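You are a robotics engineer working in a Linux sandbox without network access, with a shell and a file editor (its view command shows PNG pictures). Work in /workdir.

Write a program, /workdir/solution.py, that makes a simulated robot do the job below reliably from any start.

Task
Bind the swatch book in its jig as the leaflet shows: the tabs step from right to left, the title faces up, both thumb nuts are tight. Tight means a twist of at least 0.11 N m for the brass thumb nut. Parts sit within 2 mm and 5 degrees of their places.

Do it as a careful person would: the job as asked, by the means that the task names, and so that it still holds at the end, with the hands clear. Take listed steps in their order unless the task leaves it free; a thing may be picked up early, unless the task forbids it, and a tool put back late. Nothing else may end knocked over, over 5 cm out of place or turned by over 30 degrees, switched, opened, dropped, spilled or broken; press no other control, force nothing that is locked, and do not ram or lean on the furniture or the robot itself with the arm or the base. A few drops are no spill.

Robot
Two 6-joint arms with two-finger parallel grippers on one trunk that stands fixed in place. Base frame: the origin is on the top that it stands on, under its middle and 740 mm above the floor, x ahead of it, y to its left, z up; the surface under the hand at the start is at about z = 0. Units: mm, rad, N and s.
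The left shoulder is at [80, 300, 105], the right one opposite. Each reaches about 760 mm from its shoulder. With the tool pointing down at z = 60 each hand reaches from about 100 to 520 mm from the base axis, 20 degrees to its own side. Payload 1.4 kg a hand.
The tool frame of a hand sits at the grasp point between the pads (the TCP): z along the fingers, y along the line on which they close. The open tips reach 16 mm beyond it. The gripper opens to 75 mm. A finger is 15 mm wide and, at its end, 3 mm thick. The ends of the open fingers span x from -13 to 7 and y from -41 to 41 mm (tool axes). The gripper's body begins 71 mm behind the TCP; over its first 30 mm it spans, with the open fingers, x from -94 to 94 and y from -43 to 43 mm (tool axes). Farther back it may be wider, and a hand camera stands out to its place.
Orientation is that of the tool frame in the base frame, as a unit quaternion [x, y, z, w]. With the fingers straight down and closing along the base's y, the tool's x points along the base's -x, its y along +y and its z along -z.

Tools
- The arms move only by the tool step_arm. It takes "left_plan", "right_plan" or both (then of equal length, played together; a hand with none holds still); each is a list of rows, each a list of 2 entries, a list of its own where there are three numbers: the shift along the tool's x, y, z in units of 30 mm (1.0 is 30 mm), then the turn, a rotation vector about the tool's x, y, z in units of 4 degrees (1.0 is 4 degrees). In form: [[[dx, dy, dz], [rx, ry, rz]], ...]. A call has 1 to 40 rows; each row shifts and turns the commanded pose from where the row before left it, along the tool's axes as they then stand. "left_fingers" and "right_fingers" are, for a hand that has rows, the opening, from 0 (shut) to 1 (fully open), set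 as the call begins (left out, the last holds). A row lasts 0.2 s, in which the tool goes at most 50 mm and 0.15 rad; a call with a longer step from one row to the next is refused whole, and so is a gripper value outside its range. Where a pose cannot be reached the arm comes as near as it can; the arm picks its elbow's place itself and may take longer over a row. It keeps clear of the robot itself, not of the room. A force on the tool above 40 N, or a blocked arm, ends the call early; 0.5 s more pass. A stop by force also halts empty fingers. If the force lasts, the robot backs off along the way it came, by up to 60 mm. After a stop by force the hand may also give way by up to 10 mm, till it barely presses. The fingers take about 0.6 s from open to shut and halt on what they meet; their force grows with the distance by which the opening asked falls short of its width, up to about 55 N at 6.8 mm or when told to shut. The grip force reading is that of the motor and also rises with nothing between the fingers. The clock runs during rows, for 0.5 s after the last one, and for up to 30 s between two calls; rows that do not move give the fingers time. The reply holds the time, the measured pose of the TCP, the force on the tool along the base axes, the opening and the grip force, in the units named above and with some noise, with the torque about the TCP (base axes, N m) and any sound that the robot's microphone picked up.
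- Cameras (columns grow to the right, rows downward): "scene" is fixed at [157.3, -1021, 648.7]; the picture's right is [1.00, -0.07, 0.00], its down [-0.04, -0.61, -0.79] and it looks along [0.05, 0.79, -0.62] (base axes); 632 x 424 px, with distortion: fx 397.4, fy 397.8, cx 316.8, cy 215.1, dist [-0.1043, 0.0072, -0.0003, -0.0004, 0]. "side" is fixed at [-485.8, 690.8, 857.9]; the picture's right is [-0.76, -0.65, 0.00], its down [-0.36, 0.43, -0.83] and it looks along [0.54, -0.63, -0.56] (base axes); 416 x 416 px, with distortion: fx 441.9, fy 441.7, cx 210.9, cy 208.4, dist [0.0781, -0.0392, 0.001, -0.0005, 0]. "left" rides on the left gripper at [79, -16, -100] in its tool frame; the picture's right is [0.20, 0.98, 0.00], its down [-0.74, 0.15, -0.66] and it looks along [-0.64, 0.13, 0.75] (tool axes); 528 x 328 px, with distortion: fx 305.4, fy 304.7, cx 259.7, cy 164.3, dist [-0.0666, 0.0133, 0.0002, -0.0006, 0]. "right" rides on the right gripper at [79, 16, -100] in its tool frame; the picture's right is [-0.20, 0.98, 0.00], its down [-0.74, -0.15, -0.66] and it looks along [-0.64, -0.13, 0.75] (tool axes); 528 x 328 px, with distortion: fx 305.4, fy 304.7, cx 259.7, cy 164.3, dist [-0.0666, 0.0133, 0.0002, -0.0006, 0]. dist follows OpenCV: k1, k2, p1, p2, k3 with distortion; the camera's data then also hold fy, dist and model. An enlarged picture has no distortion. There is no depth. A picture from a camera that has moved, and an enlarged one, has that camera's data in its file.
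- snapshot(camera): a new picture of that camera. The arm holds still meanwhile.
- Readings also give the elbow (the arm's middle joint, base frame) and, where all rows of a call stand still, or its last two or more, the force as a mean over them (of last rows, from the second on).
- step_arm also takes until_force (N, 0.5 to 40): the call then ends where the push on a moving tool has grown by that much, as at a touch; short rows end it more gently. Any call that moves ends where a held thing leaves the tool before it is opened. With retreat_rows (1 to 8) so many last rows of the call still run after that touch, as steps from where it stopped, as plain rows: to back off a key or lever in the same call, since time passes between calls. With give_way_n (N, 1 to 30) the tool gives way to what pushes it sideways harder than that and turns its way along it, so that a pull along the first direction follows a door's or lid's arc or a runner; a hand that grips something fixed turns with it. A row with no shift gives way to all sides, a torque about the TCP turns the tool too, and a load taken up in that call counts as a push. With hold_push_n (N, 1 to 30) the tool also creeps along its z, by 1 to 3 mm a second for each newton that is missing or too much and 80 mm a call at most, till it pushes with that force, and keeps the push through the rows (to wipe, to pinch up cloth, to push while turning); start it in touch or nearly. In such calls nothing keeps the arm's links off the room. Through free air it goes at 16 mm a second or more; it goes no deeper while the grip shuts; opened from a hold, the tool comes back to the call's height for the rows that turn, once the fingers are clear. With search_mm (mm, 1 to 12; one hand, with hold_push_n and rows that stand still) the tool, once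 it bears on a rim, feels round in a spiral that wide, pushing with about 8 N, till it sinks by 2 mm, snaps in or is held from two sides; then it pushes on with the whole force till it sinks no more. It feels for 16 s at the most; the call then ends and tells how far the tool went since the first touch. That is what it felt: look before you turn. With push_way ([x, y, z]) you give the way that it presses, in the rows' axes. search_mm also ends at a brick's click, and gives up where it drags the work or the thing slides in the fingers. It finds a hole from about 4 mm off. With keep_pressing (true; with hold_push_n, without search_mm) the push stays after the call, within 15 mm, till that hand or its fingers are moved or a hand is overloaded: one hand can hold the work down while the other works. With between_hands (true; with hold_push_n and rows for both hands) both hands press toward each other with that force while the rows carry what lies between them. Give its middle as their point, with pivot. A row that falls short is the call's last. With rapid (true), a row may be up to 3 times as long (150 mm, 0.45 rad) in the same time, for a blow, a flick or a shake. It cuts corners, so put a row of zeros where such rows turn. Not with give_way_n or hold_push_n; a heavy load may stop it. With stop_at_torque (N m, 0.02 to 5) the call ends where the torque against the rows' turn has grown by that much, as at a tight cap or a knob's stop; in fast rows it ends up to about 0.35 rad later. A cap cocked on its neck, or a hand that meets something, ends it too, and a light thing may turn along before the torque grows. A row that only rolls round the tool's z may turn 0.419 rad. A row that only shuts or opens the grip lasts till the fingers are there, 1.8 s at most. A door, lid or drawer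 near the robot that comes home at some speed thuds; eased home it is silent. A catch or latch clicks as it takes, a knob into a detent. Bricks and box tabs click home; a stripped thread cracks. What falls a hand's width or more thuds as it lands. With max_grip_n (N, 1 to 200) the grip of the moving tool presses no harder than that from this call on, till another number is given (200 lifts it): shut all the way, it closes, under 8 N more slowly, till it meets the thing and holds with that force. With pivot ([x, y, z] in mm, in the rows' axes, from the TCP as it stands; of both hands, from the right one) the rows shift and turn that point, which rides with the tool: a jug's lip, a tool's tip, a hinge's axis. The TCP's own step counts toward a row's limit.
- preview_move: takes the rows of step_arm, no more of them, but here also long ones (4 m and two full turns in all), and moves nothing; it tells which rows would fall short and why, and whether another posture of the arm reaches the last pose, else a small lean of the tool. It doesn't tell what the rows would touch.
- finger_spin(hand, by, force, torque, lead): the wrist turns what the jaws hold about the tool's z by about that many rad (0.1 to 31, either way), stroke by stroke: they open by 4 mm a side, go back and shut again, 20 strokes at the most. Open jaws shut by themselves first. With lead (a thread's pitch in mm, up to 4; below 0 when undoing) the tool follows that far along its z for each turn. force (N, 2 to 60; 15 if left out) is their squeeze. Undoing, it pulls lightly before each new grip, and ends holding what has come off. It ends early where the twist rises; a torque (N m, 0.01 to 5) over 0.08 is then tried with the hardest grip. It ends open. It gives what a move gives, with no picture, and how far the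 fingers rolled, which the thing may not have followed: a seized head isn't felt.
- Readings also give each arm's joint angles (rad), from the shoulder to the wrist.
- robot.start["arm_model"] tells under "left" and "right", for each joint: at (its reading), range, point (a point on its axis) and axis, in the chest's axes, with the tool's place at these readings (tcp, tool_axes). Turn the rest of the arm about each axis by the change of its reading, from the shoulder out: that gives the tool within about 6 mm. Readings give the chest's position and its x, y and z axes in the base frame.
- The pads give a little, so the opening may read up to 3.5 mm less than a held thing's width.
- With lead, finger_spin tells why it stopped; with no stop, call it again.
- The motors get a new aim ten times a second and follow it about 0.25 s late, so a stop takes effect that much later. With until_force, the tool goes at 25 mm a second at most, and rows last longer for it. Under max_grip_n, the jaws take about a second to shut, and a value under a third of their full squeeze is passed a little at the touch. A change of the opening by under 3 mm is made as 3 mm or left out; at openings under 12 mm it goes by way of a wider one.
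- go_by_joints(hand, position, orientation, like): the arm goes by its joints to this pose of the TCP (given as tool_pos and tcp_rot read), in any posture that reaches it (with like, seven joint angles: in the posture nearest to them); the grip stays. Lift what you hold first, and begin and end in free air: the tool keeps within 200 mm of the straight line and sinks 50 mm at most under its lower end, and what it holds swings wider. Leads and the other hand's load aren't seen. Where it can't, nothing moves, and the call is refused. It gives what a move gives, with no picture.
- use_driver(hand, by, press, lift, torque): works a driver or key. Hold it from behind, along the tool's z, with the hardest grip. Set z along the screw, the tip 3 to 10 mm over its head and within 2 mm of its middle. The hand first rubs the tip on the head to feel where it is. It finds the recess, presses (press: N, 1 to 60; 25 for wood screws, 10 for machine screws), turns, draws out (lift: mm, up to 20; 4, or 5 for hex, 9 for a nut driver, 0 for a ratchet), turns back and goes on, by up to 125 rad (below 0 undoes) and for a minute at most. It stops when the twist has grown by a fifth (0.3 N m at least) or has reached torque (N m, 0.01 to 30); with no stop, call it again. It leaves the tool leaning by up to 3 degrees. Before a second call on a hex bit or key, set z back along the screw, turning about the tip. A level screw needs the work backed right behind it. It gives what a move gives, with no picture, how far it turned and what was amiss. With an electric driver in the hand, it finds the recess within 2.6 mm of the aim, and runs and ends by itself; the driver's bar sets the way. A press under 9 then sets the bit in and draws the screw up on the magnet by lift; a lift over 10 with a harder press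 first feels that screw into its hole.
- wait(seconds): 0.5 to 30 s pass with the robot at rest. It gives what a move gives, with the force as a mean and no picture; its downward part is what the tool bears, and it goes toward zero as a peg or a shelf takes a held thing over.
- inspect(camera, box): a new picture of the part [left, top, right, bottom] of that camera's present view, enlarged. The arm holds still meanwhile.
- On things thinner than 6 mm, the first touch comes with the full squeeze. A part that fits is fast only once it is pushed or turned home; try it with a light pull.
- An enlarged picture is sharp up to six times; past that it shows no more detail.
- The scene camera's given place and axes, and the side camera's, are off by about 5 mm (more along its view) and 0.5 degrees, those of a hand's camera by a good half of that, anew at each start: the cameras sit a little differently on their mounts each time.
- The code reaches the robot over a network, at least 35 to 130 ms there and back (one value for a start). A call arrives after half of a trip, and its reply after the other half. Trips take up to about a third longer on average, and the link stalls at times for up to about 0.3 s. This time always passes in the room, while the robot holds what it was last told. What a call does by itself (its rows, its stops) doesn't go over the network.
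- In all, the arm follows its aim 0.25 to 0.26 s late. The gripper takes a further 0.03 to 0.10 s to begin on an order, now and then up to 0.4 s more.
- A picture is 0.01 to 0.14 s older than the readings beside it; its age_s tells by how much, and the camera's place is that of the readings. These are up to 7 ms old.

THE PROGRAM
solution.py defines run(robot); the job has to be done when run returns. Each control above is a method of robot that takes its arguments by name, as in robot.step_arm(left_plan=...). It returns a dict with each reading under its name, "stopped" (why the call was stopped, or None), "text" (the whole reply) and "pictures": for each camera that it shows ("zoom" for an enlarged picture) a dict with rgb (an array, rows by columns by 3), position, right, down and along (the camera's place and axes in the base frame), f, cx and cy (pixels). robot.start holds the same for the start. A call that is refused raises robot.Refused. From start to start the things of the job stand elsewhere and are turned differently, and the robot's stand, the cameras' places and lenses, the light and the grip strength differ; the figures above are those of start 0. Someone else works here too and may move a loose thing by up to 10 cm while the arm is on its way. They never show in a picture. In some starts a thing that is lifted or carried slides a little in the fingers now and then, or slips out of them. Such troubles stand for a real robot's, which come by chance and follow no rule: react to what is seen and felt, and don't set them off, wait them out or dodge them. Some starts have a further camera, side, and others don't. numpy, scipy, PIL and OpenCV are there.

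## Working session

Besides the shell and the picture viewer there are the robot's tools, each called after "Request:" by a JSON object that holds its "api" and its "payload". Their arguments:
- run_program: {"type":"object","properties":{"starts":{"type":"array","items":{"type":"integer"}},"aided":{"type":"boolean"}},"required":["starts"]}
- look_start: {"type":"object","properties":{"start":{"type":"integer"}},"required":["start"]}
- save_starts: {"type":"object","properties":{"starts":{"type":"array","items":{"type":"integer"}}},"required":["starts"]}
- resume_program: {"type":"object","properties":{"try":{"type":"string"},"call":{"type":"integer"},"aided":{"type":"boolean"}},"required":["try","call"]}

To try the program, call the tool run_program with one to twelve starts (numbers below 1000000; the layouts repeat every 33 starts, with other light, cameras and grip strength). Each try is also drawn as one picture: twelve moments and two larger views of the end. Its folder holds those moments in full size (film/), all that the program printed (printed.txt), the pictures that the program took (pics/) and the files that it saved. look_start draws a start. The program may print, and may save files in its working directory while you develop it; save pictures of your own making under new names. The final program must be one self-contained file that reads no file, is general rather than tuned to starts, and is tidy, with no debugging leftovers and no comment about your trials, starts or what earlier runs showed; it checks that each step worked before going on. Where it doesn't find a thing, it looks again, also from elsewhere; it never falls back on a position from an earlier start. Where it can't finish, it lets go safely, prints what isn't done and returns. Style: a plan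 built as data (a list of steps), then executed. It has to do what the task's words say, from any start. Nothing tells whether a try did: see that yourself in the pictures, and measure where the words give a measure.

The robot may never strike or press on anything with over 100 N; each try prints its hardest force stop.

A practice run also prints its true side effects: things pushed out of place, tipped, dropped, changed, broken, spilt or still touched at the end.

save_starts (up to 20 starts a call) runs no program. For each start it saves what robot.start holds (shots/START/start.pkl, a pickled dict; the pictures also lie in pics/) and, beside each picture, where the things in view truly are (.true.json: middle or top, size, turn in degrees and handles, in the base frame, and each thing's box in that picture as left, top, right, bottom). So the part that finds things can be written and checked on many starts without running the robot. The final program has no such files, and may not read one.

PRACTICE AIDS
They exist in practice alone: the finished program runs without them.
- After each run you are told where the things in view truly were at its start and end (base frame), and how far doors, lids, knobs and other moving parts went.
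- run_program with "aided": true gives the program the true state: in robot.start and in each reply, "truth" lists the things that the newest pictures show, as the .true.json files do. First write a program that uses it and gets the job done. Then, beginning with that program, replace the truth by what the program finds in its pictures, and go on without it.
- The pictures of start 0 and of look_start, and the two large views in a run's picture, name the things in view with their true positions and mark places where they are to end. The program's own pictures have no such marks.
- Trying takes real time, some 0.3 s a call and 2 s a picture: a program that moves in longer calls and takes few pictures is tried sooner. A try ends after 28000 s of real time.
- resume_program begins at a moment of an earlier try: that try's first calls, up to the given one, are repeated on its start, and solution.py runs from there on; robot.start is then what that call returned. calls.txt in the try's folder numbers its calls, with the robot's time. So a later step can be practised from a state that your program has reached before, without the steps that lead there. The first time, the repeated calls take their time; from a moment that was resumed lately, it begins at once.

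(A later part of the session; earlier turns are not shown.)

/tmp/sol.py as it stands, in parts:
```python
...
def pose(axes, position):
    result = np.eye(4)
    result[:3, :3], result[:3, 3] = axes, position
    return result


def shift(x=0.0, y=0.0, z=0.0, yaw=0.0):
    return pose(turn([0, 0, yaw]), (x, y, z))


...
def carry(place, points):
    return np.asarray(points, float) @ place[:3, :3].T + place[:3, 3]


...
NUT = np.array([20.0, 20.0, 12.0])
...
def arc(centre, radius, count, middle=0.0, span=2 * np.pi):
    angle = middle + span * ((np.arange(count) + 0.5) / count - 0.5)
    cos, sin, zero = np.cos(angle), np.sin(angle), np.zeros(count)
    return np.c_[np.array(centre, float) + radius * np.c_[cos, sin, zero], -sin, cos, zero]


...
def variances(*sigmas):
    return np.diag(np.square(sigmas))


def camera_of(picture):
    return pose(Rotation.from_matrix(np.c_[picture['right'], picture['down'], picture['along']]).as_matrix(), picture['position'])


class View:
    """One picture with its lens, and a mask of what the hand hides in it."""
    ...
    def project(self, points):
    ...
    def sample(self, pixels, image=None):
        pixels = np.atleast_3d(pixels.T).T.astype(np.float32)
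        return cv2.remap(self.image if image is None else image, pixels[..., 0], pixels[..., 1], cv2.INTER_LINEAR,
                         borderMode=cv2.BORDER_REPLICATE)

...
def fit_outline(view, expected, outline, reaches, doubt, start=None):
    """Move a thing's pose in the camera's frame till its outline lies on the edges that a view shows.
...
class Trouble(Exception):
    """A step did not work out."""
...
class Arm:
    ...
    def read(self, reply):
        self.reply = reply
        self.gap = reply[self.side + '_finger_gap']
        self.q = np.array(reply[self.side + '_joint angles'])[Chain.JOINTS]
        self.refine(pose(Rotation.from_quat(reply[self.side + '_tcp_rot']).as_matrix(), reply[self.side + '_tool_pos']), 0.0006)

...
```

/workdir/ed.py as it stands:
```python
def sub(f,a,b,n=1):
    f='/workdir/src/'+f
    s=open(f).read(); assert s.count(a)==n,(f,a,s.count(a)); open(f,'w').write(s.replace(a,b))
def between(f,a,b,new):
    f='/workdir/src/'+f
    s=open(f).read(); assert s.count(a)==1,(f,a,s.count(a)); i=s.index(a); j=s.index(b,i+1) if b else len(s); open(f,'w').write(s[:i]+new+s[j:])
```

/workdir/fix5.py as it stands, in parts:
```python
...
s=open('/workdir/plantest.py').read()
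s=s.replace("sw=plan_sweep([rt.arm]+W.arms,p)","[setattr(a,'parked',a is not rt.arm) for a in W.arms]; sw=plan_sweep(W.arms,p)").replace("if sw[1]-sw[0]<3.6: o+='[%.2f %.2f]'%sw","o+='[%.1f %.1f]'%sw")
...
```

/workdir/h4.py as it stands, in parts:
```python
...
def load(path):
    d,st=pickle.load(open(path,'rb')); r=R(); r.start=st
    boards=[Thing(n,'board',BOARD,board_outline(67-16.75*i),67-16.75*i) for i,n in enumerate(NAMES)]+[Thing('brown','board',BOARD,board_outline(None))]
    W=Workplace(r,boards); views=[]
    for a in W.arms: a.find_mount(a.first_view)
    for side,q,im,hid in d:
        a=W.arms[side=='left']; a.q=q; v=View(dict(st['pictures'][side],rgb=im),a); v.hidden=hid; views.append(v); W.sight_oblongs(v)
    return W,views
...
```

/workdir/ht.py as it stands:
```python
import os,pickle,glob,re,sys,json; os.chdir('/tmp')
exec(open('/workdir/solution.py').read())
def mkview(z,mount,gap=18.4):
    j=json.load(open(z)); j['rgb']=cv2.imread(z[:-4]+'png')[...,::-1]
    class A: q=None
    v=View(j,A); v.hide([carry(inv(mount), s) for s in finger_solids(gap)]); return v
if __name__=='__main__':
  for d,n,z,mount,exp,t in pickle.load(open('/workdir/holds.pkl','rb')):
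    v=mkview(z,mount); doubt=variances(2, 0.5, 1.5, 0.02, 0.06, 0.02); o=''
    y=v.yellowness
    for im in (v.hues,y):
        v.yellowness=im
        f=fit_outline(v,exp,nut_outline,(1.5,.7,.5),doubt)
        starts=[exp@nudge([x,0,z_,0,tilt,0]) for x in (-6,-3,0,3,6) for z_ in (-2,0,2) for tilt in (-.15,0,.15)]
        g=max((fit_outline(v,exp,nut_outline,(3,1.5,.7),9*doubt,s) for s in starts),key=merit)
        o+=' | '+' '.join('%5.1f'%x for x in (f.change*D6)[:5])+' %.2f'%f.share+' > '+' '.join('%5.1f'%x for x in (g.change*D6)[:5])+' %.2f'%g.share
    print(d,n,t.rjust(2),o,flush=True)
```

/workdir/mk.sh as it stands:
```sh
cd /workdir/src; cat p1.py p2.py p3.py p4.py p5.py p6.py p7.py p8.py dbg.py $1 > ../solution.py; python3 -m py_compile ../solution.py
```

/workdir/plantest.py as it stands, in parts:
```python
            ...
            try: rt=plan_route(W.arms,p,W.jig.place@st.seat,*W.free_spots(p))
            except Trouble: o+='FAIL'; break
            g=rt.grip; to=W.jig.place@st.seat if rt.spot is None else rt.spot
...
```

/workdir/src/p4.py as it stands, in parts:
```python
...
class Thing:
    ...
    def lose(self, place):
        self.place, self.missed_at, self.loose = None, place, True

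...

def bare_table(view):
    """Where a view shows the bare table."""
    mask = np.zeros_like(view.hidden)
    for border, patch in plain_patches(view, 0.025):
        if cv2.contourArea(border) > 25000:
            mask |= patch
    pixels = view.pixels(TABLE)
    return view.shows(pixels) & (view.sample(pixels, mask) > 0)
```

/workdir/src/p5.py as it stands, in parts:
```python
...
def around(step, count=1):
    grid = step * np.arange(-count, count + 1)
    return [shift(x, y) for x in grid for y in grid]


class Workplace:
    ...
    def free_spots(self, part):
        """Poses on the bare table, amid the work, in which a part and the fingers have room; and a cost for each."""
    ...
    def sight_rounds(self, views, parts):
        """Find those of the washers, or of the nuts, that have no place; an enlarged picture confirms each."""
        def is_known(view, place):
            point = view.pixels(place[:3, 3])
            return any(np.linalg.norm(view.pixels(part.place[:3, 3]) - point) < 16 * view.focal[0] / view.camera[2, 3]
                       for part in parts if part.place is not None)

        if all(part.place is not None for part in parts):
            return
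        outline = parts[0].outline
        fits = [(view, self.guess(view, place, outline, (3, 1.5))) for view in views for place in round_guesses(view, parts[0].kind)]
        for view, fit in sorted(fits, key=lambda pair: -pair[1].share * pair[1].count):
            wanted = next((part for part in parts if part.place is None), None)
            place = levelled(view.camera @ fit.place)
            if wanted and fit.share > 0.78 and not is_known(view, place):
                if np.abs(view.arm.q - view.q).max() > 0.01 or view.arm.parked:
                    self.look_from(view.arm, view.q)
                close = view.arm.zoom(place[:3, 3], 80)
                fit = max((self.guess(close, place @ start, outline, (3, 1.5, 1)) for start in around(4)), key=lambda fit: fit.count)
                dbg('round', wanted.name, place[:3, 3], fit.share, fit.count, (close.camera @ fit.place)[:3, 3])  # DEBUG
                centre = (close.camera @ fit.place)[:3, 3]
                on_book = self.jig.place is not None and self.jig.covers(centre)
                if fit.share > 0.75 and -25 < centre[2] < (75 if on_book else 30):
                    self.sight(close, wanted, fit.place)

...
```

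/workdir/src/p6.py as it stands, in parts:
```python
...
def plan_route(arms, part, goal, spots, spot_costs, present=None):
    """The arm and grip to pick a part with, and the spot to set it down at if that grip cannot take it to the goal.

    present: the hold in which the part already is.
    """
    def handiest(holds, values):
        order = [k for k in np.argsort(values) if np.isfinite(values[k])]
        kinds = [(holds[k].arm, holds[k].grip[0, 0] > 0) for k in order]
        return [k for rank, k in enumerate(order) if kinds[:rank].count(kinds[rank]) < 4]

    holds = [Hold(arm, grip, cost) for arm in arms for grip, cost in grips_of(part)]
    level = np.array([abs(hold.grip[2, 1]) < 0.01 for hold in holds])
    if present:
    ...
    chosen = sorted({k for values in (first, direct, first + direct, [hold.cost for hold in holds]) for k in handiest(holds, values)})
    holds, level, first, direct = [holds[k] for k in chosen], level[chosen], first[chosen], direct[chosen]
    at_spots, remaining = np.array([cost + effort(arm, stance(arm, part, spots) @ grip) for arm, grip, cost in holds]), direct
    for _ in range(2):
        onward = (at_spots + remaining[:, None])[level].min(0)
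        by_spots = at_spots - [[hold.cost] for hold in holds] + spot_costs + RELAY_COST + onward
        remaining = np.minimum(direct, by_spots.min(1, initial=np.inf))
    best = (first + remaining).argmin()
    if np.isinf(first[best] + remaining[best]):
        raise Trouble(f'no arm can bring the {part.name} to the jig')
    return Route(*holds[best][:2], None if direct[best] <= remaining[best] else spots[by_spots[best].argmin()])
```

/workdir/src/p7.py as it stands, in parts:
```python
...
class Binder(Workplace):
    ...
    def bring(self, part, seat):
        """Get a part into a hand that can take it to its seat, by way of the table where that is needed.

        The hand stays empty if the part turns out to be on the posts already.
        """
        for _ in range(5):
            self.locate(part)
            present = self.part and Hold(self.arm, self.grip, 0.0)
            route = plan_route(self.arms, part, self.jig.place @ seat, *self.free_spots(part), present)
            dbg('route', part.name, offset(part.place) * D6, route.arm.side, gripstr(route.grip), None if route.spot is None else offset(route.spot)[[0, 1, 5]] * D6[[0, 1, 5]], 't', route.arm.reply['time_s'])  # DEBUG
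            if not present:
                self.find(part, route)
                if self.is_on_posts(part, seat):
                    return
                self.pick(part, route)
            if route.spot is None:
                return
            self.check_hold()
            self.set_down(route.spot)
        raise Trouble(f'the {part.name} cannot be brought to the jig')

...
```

View /workdir/v/m.png

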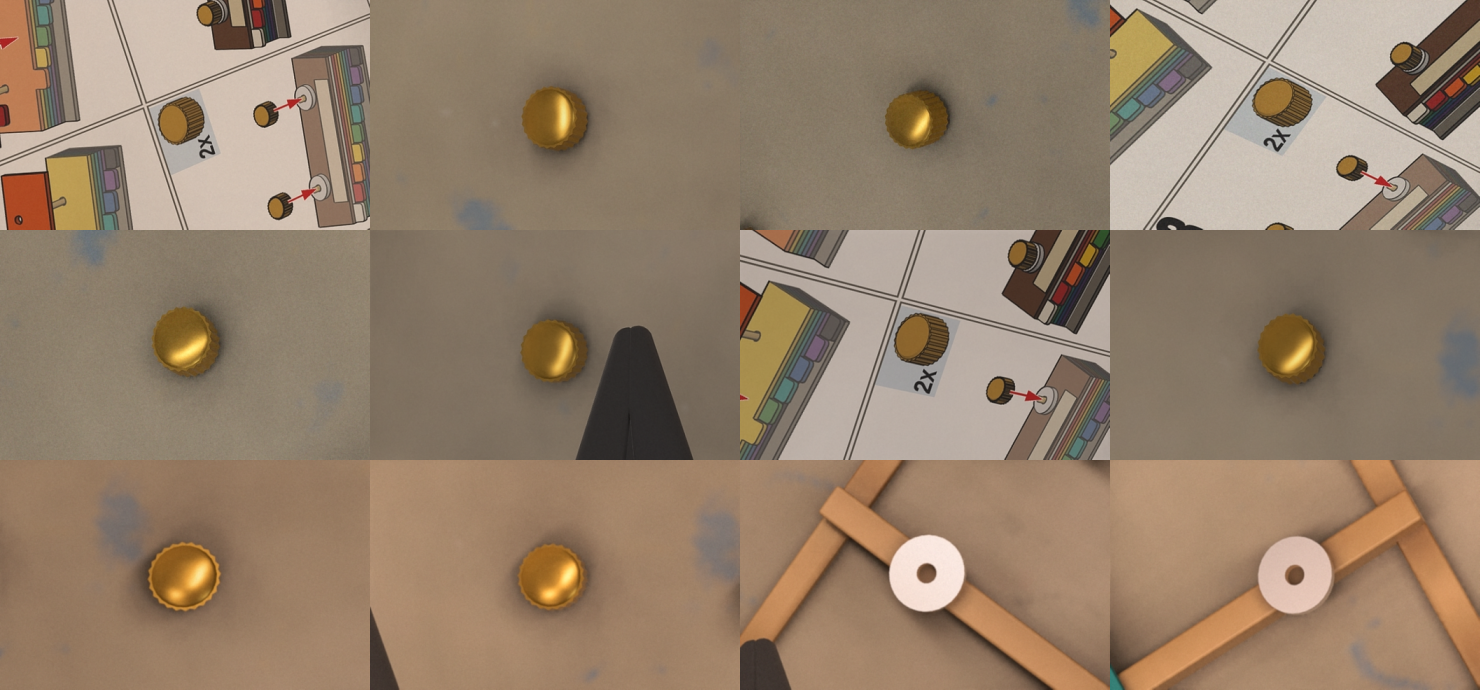

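```bash
cd /workdir; cat > fix12.py <<'E'
from ed import *
sub('p4.py',"def bare_table(view):",'''def gleams(view, place):
    """Whether the dome of a nut with that pose in the camera's frame has a highlight, which the leaflet's drawing lacks."""
    dome = np.vstack([arc((0, 0, NUT[2]), radius, 6 * radius)[:, :3] for radius in range(1, 8)])
    pixels = view.project(carry(place, dome))
    shades = view.sample(pixels)[view.sample(pixels, view.yellowness) > 16][:, 1]
    return len(shades) > 40 and np.percentile(shades, 98) > 1.12 * np.percentile(shades, 70)


def bare_table(view):''')
sub('p5.py',"""                if fit.share > 0.75 and -25 < centre[2] < (75 if on_book else 30):
""","""                is_real = wanted.kind == 'washer' or gleams(close, fit.place)
                if fit.share > 0.75 and is_real and -25 < centre[2] < (75 if on_book else 30):
""")
sub('p5.py',"fit.share, fit.count, (close.camera @ fit.place)[:3, 3])","fit.share, fit.count, (close.camera @ fit.place)[:3, 3], gleams(close, fit.place))")
sub('p6.py',"""    if np.isinf(first[best] + remaining[best]):
        raise Trouble(f'no arm can bring the {part.name} to the jig')
""","""    if np.isinf(first[best] + remaining[best]):
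        return None
""")
sub('p6.py',"    present: the hold in which the part already is.\n","    present: the hold in which the part already is. Gives None if there is no way.\n")
sub('p7.py',"""*self.free_spots(part), present)
""","""*self.free_spots(part), present)
            if route is None:
                if not present:
                    part.lose(part.place)
                raise Trouble(f'no arm can bring the {part.name} to the jig')
""")
E
python3 fix12.py; sh mk.sh e0.py; sed -i "s/            except Trouble: o+='FAIL'; break/            except Trouble: rt=None\n            if rt is None: o+='FAIL'; break/" plantest.py; cat > ht4.py <<'E'
exec(open('/workdir/ht.py').read().split("if __name__")[0])
for z in sorted(glob.glob('/workdir/runs/047_*/pics/*_zoom.json')):
        j=json.load(open(z))
        if j['position'][2]<300: continue
        j['rgb']=cv2.imread(z[:-4]+'png')[...,::-1]
        class A: q=None
        v=View(j,A); m=(cv2.blur(v.yellowness,(7,7))>22+.5*np.median(v.yellowness)).astype(np.uint8)
        m=cv2.morphologyEx(m,cv2.MORPH_OPEN,np.ones((25,25)))
        n,lab,st,cen=cv2.connectedComponentsWithStats(m)
        k=[i for i in range(1,n) if np.abs(cen[i]-v.size/2).max()<70 and st[i,2]<230]
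        if not k: continue
        cam=camera_of(j); ray=np.r_[(cen[k[0]]-v.centre)/v.focal,1]*v.focal[0]*20.5/st[k[0],2:4].min()
        exp=pose(cam[:3,:3].T,ray)@shift(z=-6.5); doubt=variances(8,8,18,.04,.04,.01)
        f=max((fit_outline(v,exp,nut_outline,(3,1.5,.8),doubt,exp@s) for s in around(2)),key=merit)
        dome = np.vstack([arc((0, 0, NUT[2]), radius, 6 * radius)[:, :3] for radius in range(1, 8)]); px=v.project(carry(f.place,dome))
        sh=v.sample(px)[v.sample(px, v.yellowness) > 16][:, 1]
        print(z[14:40],'%.2f'%f.share,(cam@f.place)[:3,3].round(),len(sh),'%.2f'%(np.percentile(sh,98)/np.percentile(sh,70)),gleams(v,f.place))
E
python3 ht4.py
```

```text
047_start102/pics/051_zoom 1.00 [437.  93.  11.] 168 2.16 True
047_start102/pics/053_zoom 0.42 [ 838.  173. -152.] 168 1.03 False
047_start102/pics/055_zoom 1.00 [378.   5.  12.] 168 1.93 True
047_start104/pics/051_zoom 0.99 [ 473. -234.    0.] 168 1.99 True
047_start104/pics/053_zoom 0.67 [ 731. -144.  -59.] 168 1.02 False
047_start104/pics/055_zoom 0.98 [ 471. -163.    4.] 168 2.18 True
047_start110/pics/052_zoom 0.95 [ 374. -241.  -17.] 168 1.53 True
047_start110/pics/055_zoom 0.99 [506.  62. -13.] 168 2.49 True
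047_start110/pics/848_zoom 0.94 [350.  34.  32.] 168 1.62 True
047_start119/pics/050_zoom 0.90 [661. 136. -63.] 168 1.01 False
047_start119/pics/052_zoom 1.00 [ 444. -110.   -9.] 168 1.99 True
047_start119/pics/103_zoom 1.00 [ 438. -113.  -10.] 168 1.85 True
047_start119/pics/105_zoom 1.00 [ 494. -212.   -6.] 168 1.69 True
047_start119/pics/152_zoom 1.00 [ 441. -110.  -15.] 168 2.22 True
047_start119/pics/154_zoom 1.00 [ 496. -208.  -11.] 168 1.94 True
047_start119/pics/160_zoom 0.35 [467. -51. 180.] 157 1.46 True
047_start119/pics/202_zoom 0.88 [662. 134. -64.] 168 1.01 False
047_start119/pics/204_zoom 0.98 [ 443. -110.  -10.] 168 1.97 True
047_start126/pics/051_zoom 1.00 [510.  16.  16.] 168 2.24 True
047_start126/pics/053_zoom 0.99 [384.  63.  17.] 168 1.75 True
047_start126/pics/754_zoom 1.00 [113.  42.  -8.] 168 1.19 True
047_start126/pics/764_zoom 0.99 [114.  52.  -3.] 168 1.21 True
047_start126/pics/774_zoom 1.00 [114.  51.  -5.] 168 1.23 True
047_start126/pics/784_zoom 0.99 [116.  53.  -3.] 168 1.22 True
047_start126/pics/794_zoom 1.00 [115.  53.  -4.] 168 1.21 True
047_start126/pics/804_zoom 0.99 [116.  52.  -4.] 168 1.22 True
047_start130/pics/051_zoom 0.99 [ 303. -207.    3.] 168 1.55 True
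047_start130/pics/052_zoom 0.95 [ 356. -162.   -7.] 168 1.61 True
```

```bash
cd /workdir; python3 - <<'E'
from ed import *
sub('p5.py',"-25 < centre[2] < (75 if on_book else 30)","-25 < centre[2] < (75 if on_book else wanted.support + 30)")
import glob,re
for f in sorted(glob.glob('runs/0[34]*/log.txt')):
    for l in open(f):
        if 'SURVEY' in l:
            S=eval(l[l.index('['):]); o=''
            for w in S[11:13]:
                if w[1] is None: o+=' None'; continue
                d=min(((w[1][0]-b[1][0])**2+(w[1][1]-b[1][1])**2)**.5 for b in S[1:11] if b[1])
                if d>110: o+=' far %s'%w[1]
            miss=[s[0] for s in S if s[1] is None]
            if o or miss: print(f,o,miss)
            break
E
sh mk.sh e0.py; cp -r src src_bak7; grep -c stroke runs/047_*/log.txt; grep -E "sweep|drift|nut height" runs/047_start{102,104,130,110}/log.txt | cut -c14-140; grep -B3 -A3 TEXT runs/047_start130/log.txt | cut -c1-420 | head -20
```

```text
runs/031_start12/log.txt  far [394, 272, 12, 0] []
runs/031_start4/log.txt  ['white ']
runs/031_start6/log.txt  far [321, -576, 12, 3] []
runs/031_start9/log.txt  ['front ']
runs/034_start37/log.txt  ['white ']
runs/034_start42/log.txt  ['front ']
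runs/034_start60/log.txt  ['front ']
runs/042_start70/log.txt  ['white ']
runs/042_start75/log.txt  ['front ']
runs/042_start93/log.txt  ['front ']
runs/047_start119/log.txt  ['black ']
runs/047_start102/log.txt:42
runs/047_start104/log.txt:42
runs/047_start110/log.txt:21
runs/047_start119/log.txt:0
runs/047_start126/log.txt:0
runs/047_start130/log.txt:57
t102/log.txt:155 sweep left -1.8 0.1
t102/log.txt:158   drift [ 1.27 -1.13  0.75] [1.14 0.6  2.31]
t102/log.txt:184   nut height 44.07
t102/log.txt:198 sweep right -1.8 0.1
t102/log.txt:200   drift [-0.09 -0.16 -0.38] [-0.23 -0.73 -0.05]
t102/log.txt:232   nut height 45.37
t104/log.txt:144 sweep right -1.8 0.1
t104/log.txt:146   drift [ 0.46 -0.12 -0.49] [0.25 0.28 0.47]
t104/log.txt:176   nut height 44.88
t104/log.txt:187 sweep right -1.8 0.1
t104/log.txt:189   drift [ 0.87 -0.4  -0.71] [ 0.67 -0.66 -0.41]
t104/log.txt:213   nut height 44.43
t130/log.txt:159 sweep right -1.8 0.2
t130/log.txt:163   drift [ 0.74 -1.15 -1.08] [ 0.73  0.12 -0.46]
t130/log.txt:187   nut height 44.81
t130/log.txt:198 sweep right 0.3 1.4
t130/log.txt:200   drift [-0.65 -0.81  0.38] [-0.33 -1.21  0.3 ]
t130/log.txt:239   nut height 43.67
t110/log.txt:146 sweep right -1.8 0.1
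t110/log.txt:149   drift [-0.79  0.13 -0.66] [ 0.32 -0.98 -1.98]
t110/log.txt:173   nut height 45.11
55 route green board [  36.92 -462.14   11.99   -0.01   -0.1  -171.97] right x-25 yaw0 tilt-0 roll0 None t 412.1
55   track green board [ 0.73  2.18  1.52  0.04 -0.64  0.  ] 0.96 82 s5 sd [3.34 3.82 3.38] [0.23 0.08 0.38] 1 True
56   track green board [ 0.28  0.    0.76 -0.03 -0.57  0.15] 0.97 85 s7 sd [0.64 0.97 0.72] [0.18 0.06 0.23] 1 True
57 TEXT right ["right hand out of reach, approached as far as the arm can: row 2 (row 2: the arm would meet the robot's body; short by 3.0 mm and 0.0 rad)"] [-1.28 -0.4   2.5   1.05  1.6  -1.43] [-1.27 -0.37  2.53  1.01  1.61 -1.41]
57 TROUBLE green board 0 the right arm fell short
57 CK trouble call 226 t 423.3
57 CK green board call 229 t 429.1
--
183   stroke False [ 0.23  0.94 -1.25] q6 0.12 tilt [-0.15  0.27] [-1.12  1.32 -1.17 -2.97  2.5   3.94] [-2.4, -2.3, 1.1] [0.3, -0.01, 0.26] t 1371.7
183   nut [-0.39 -0.38 -0.45  0.46  0.22 -0.  ] 0.96 81
184   line [0.74 0.61 1.59] z 45.86 at [ 189.81 -174.28] tilt [-0.05 -0.17] sag [ 0.08 -0.75 -0.44 -0.32  0.36 -0.2 ] fr [0.88 1.93 1.68 1.58 1.56 1.28]
184 TEXT right ['stopped in row 3 (right hand): the torque grew by the amount asked; the commanded pose is now the measured one'] [ 1.02 -0.34  2.35  1.17  1.58 -1.42] [ 0.72 -0.15  2.22  1.07  1.59  0.15]
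184   stroke False [-1.15  0.94  1.53] q6 -1.42 tilt [-0.04 -0.35] None [-0.9, 1.6, 1.7] [0.07, -0.1, -0.35] t 1383.4
184   nut [0.25 0.32 0.02 0.08 0.18 0.02] 0.96 81
185   line [-0.71 -0.59  0.12] z 45.88 at [ 190.13 -174.52] tilt [0.02 0.11] sag [ 0.07 -0.34 -0.63 -0.42  0.43 -0.14] fr [0.88 2.06 1.74 1.61 1.58 1.3 ]
185 TEXT right ['stopped in row 4 (right hand): the torque grew by the amount asked; the commanded pose is now the measured one'] [ 1.02 -0.35  2.36  1.17  1.58 -1.51] [ 0.71 -0.15  2.22  1.07  1.59  0.16]
185   stroke True [-1.4   1.13  0.05] q6 -1.51 tilt [-0.2  -0.41] None [0.0, 1.9, 1.6] [0.04, -0.02, -0.08] t 1391.7
185   track top of the stack [-0.03  0.61  0.38 -0.05  0.13 -0.55] 0.91 89 s3 sd [2.67 2.69 2.27] [0.34 0.47 0.64] 1 True
186   track first nut [-0.44 -0.86 -1.19  0.17  0.01  0.  ] 1.00 84 s1 sd [1.74 1.74 1.17] [0.13 0.19 0.34] 1 True
--
```

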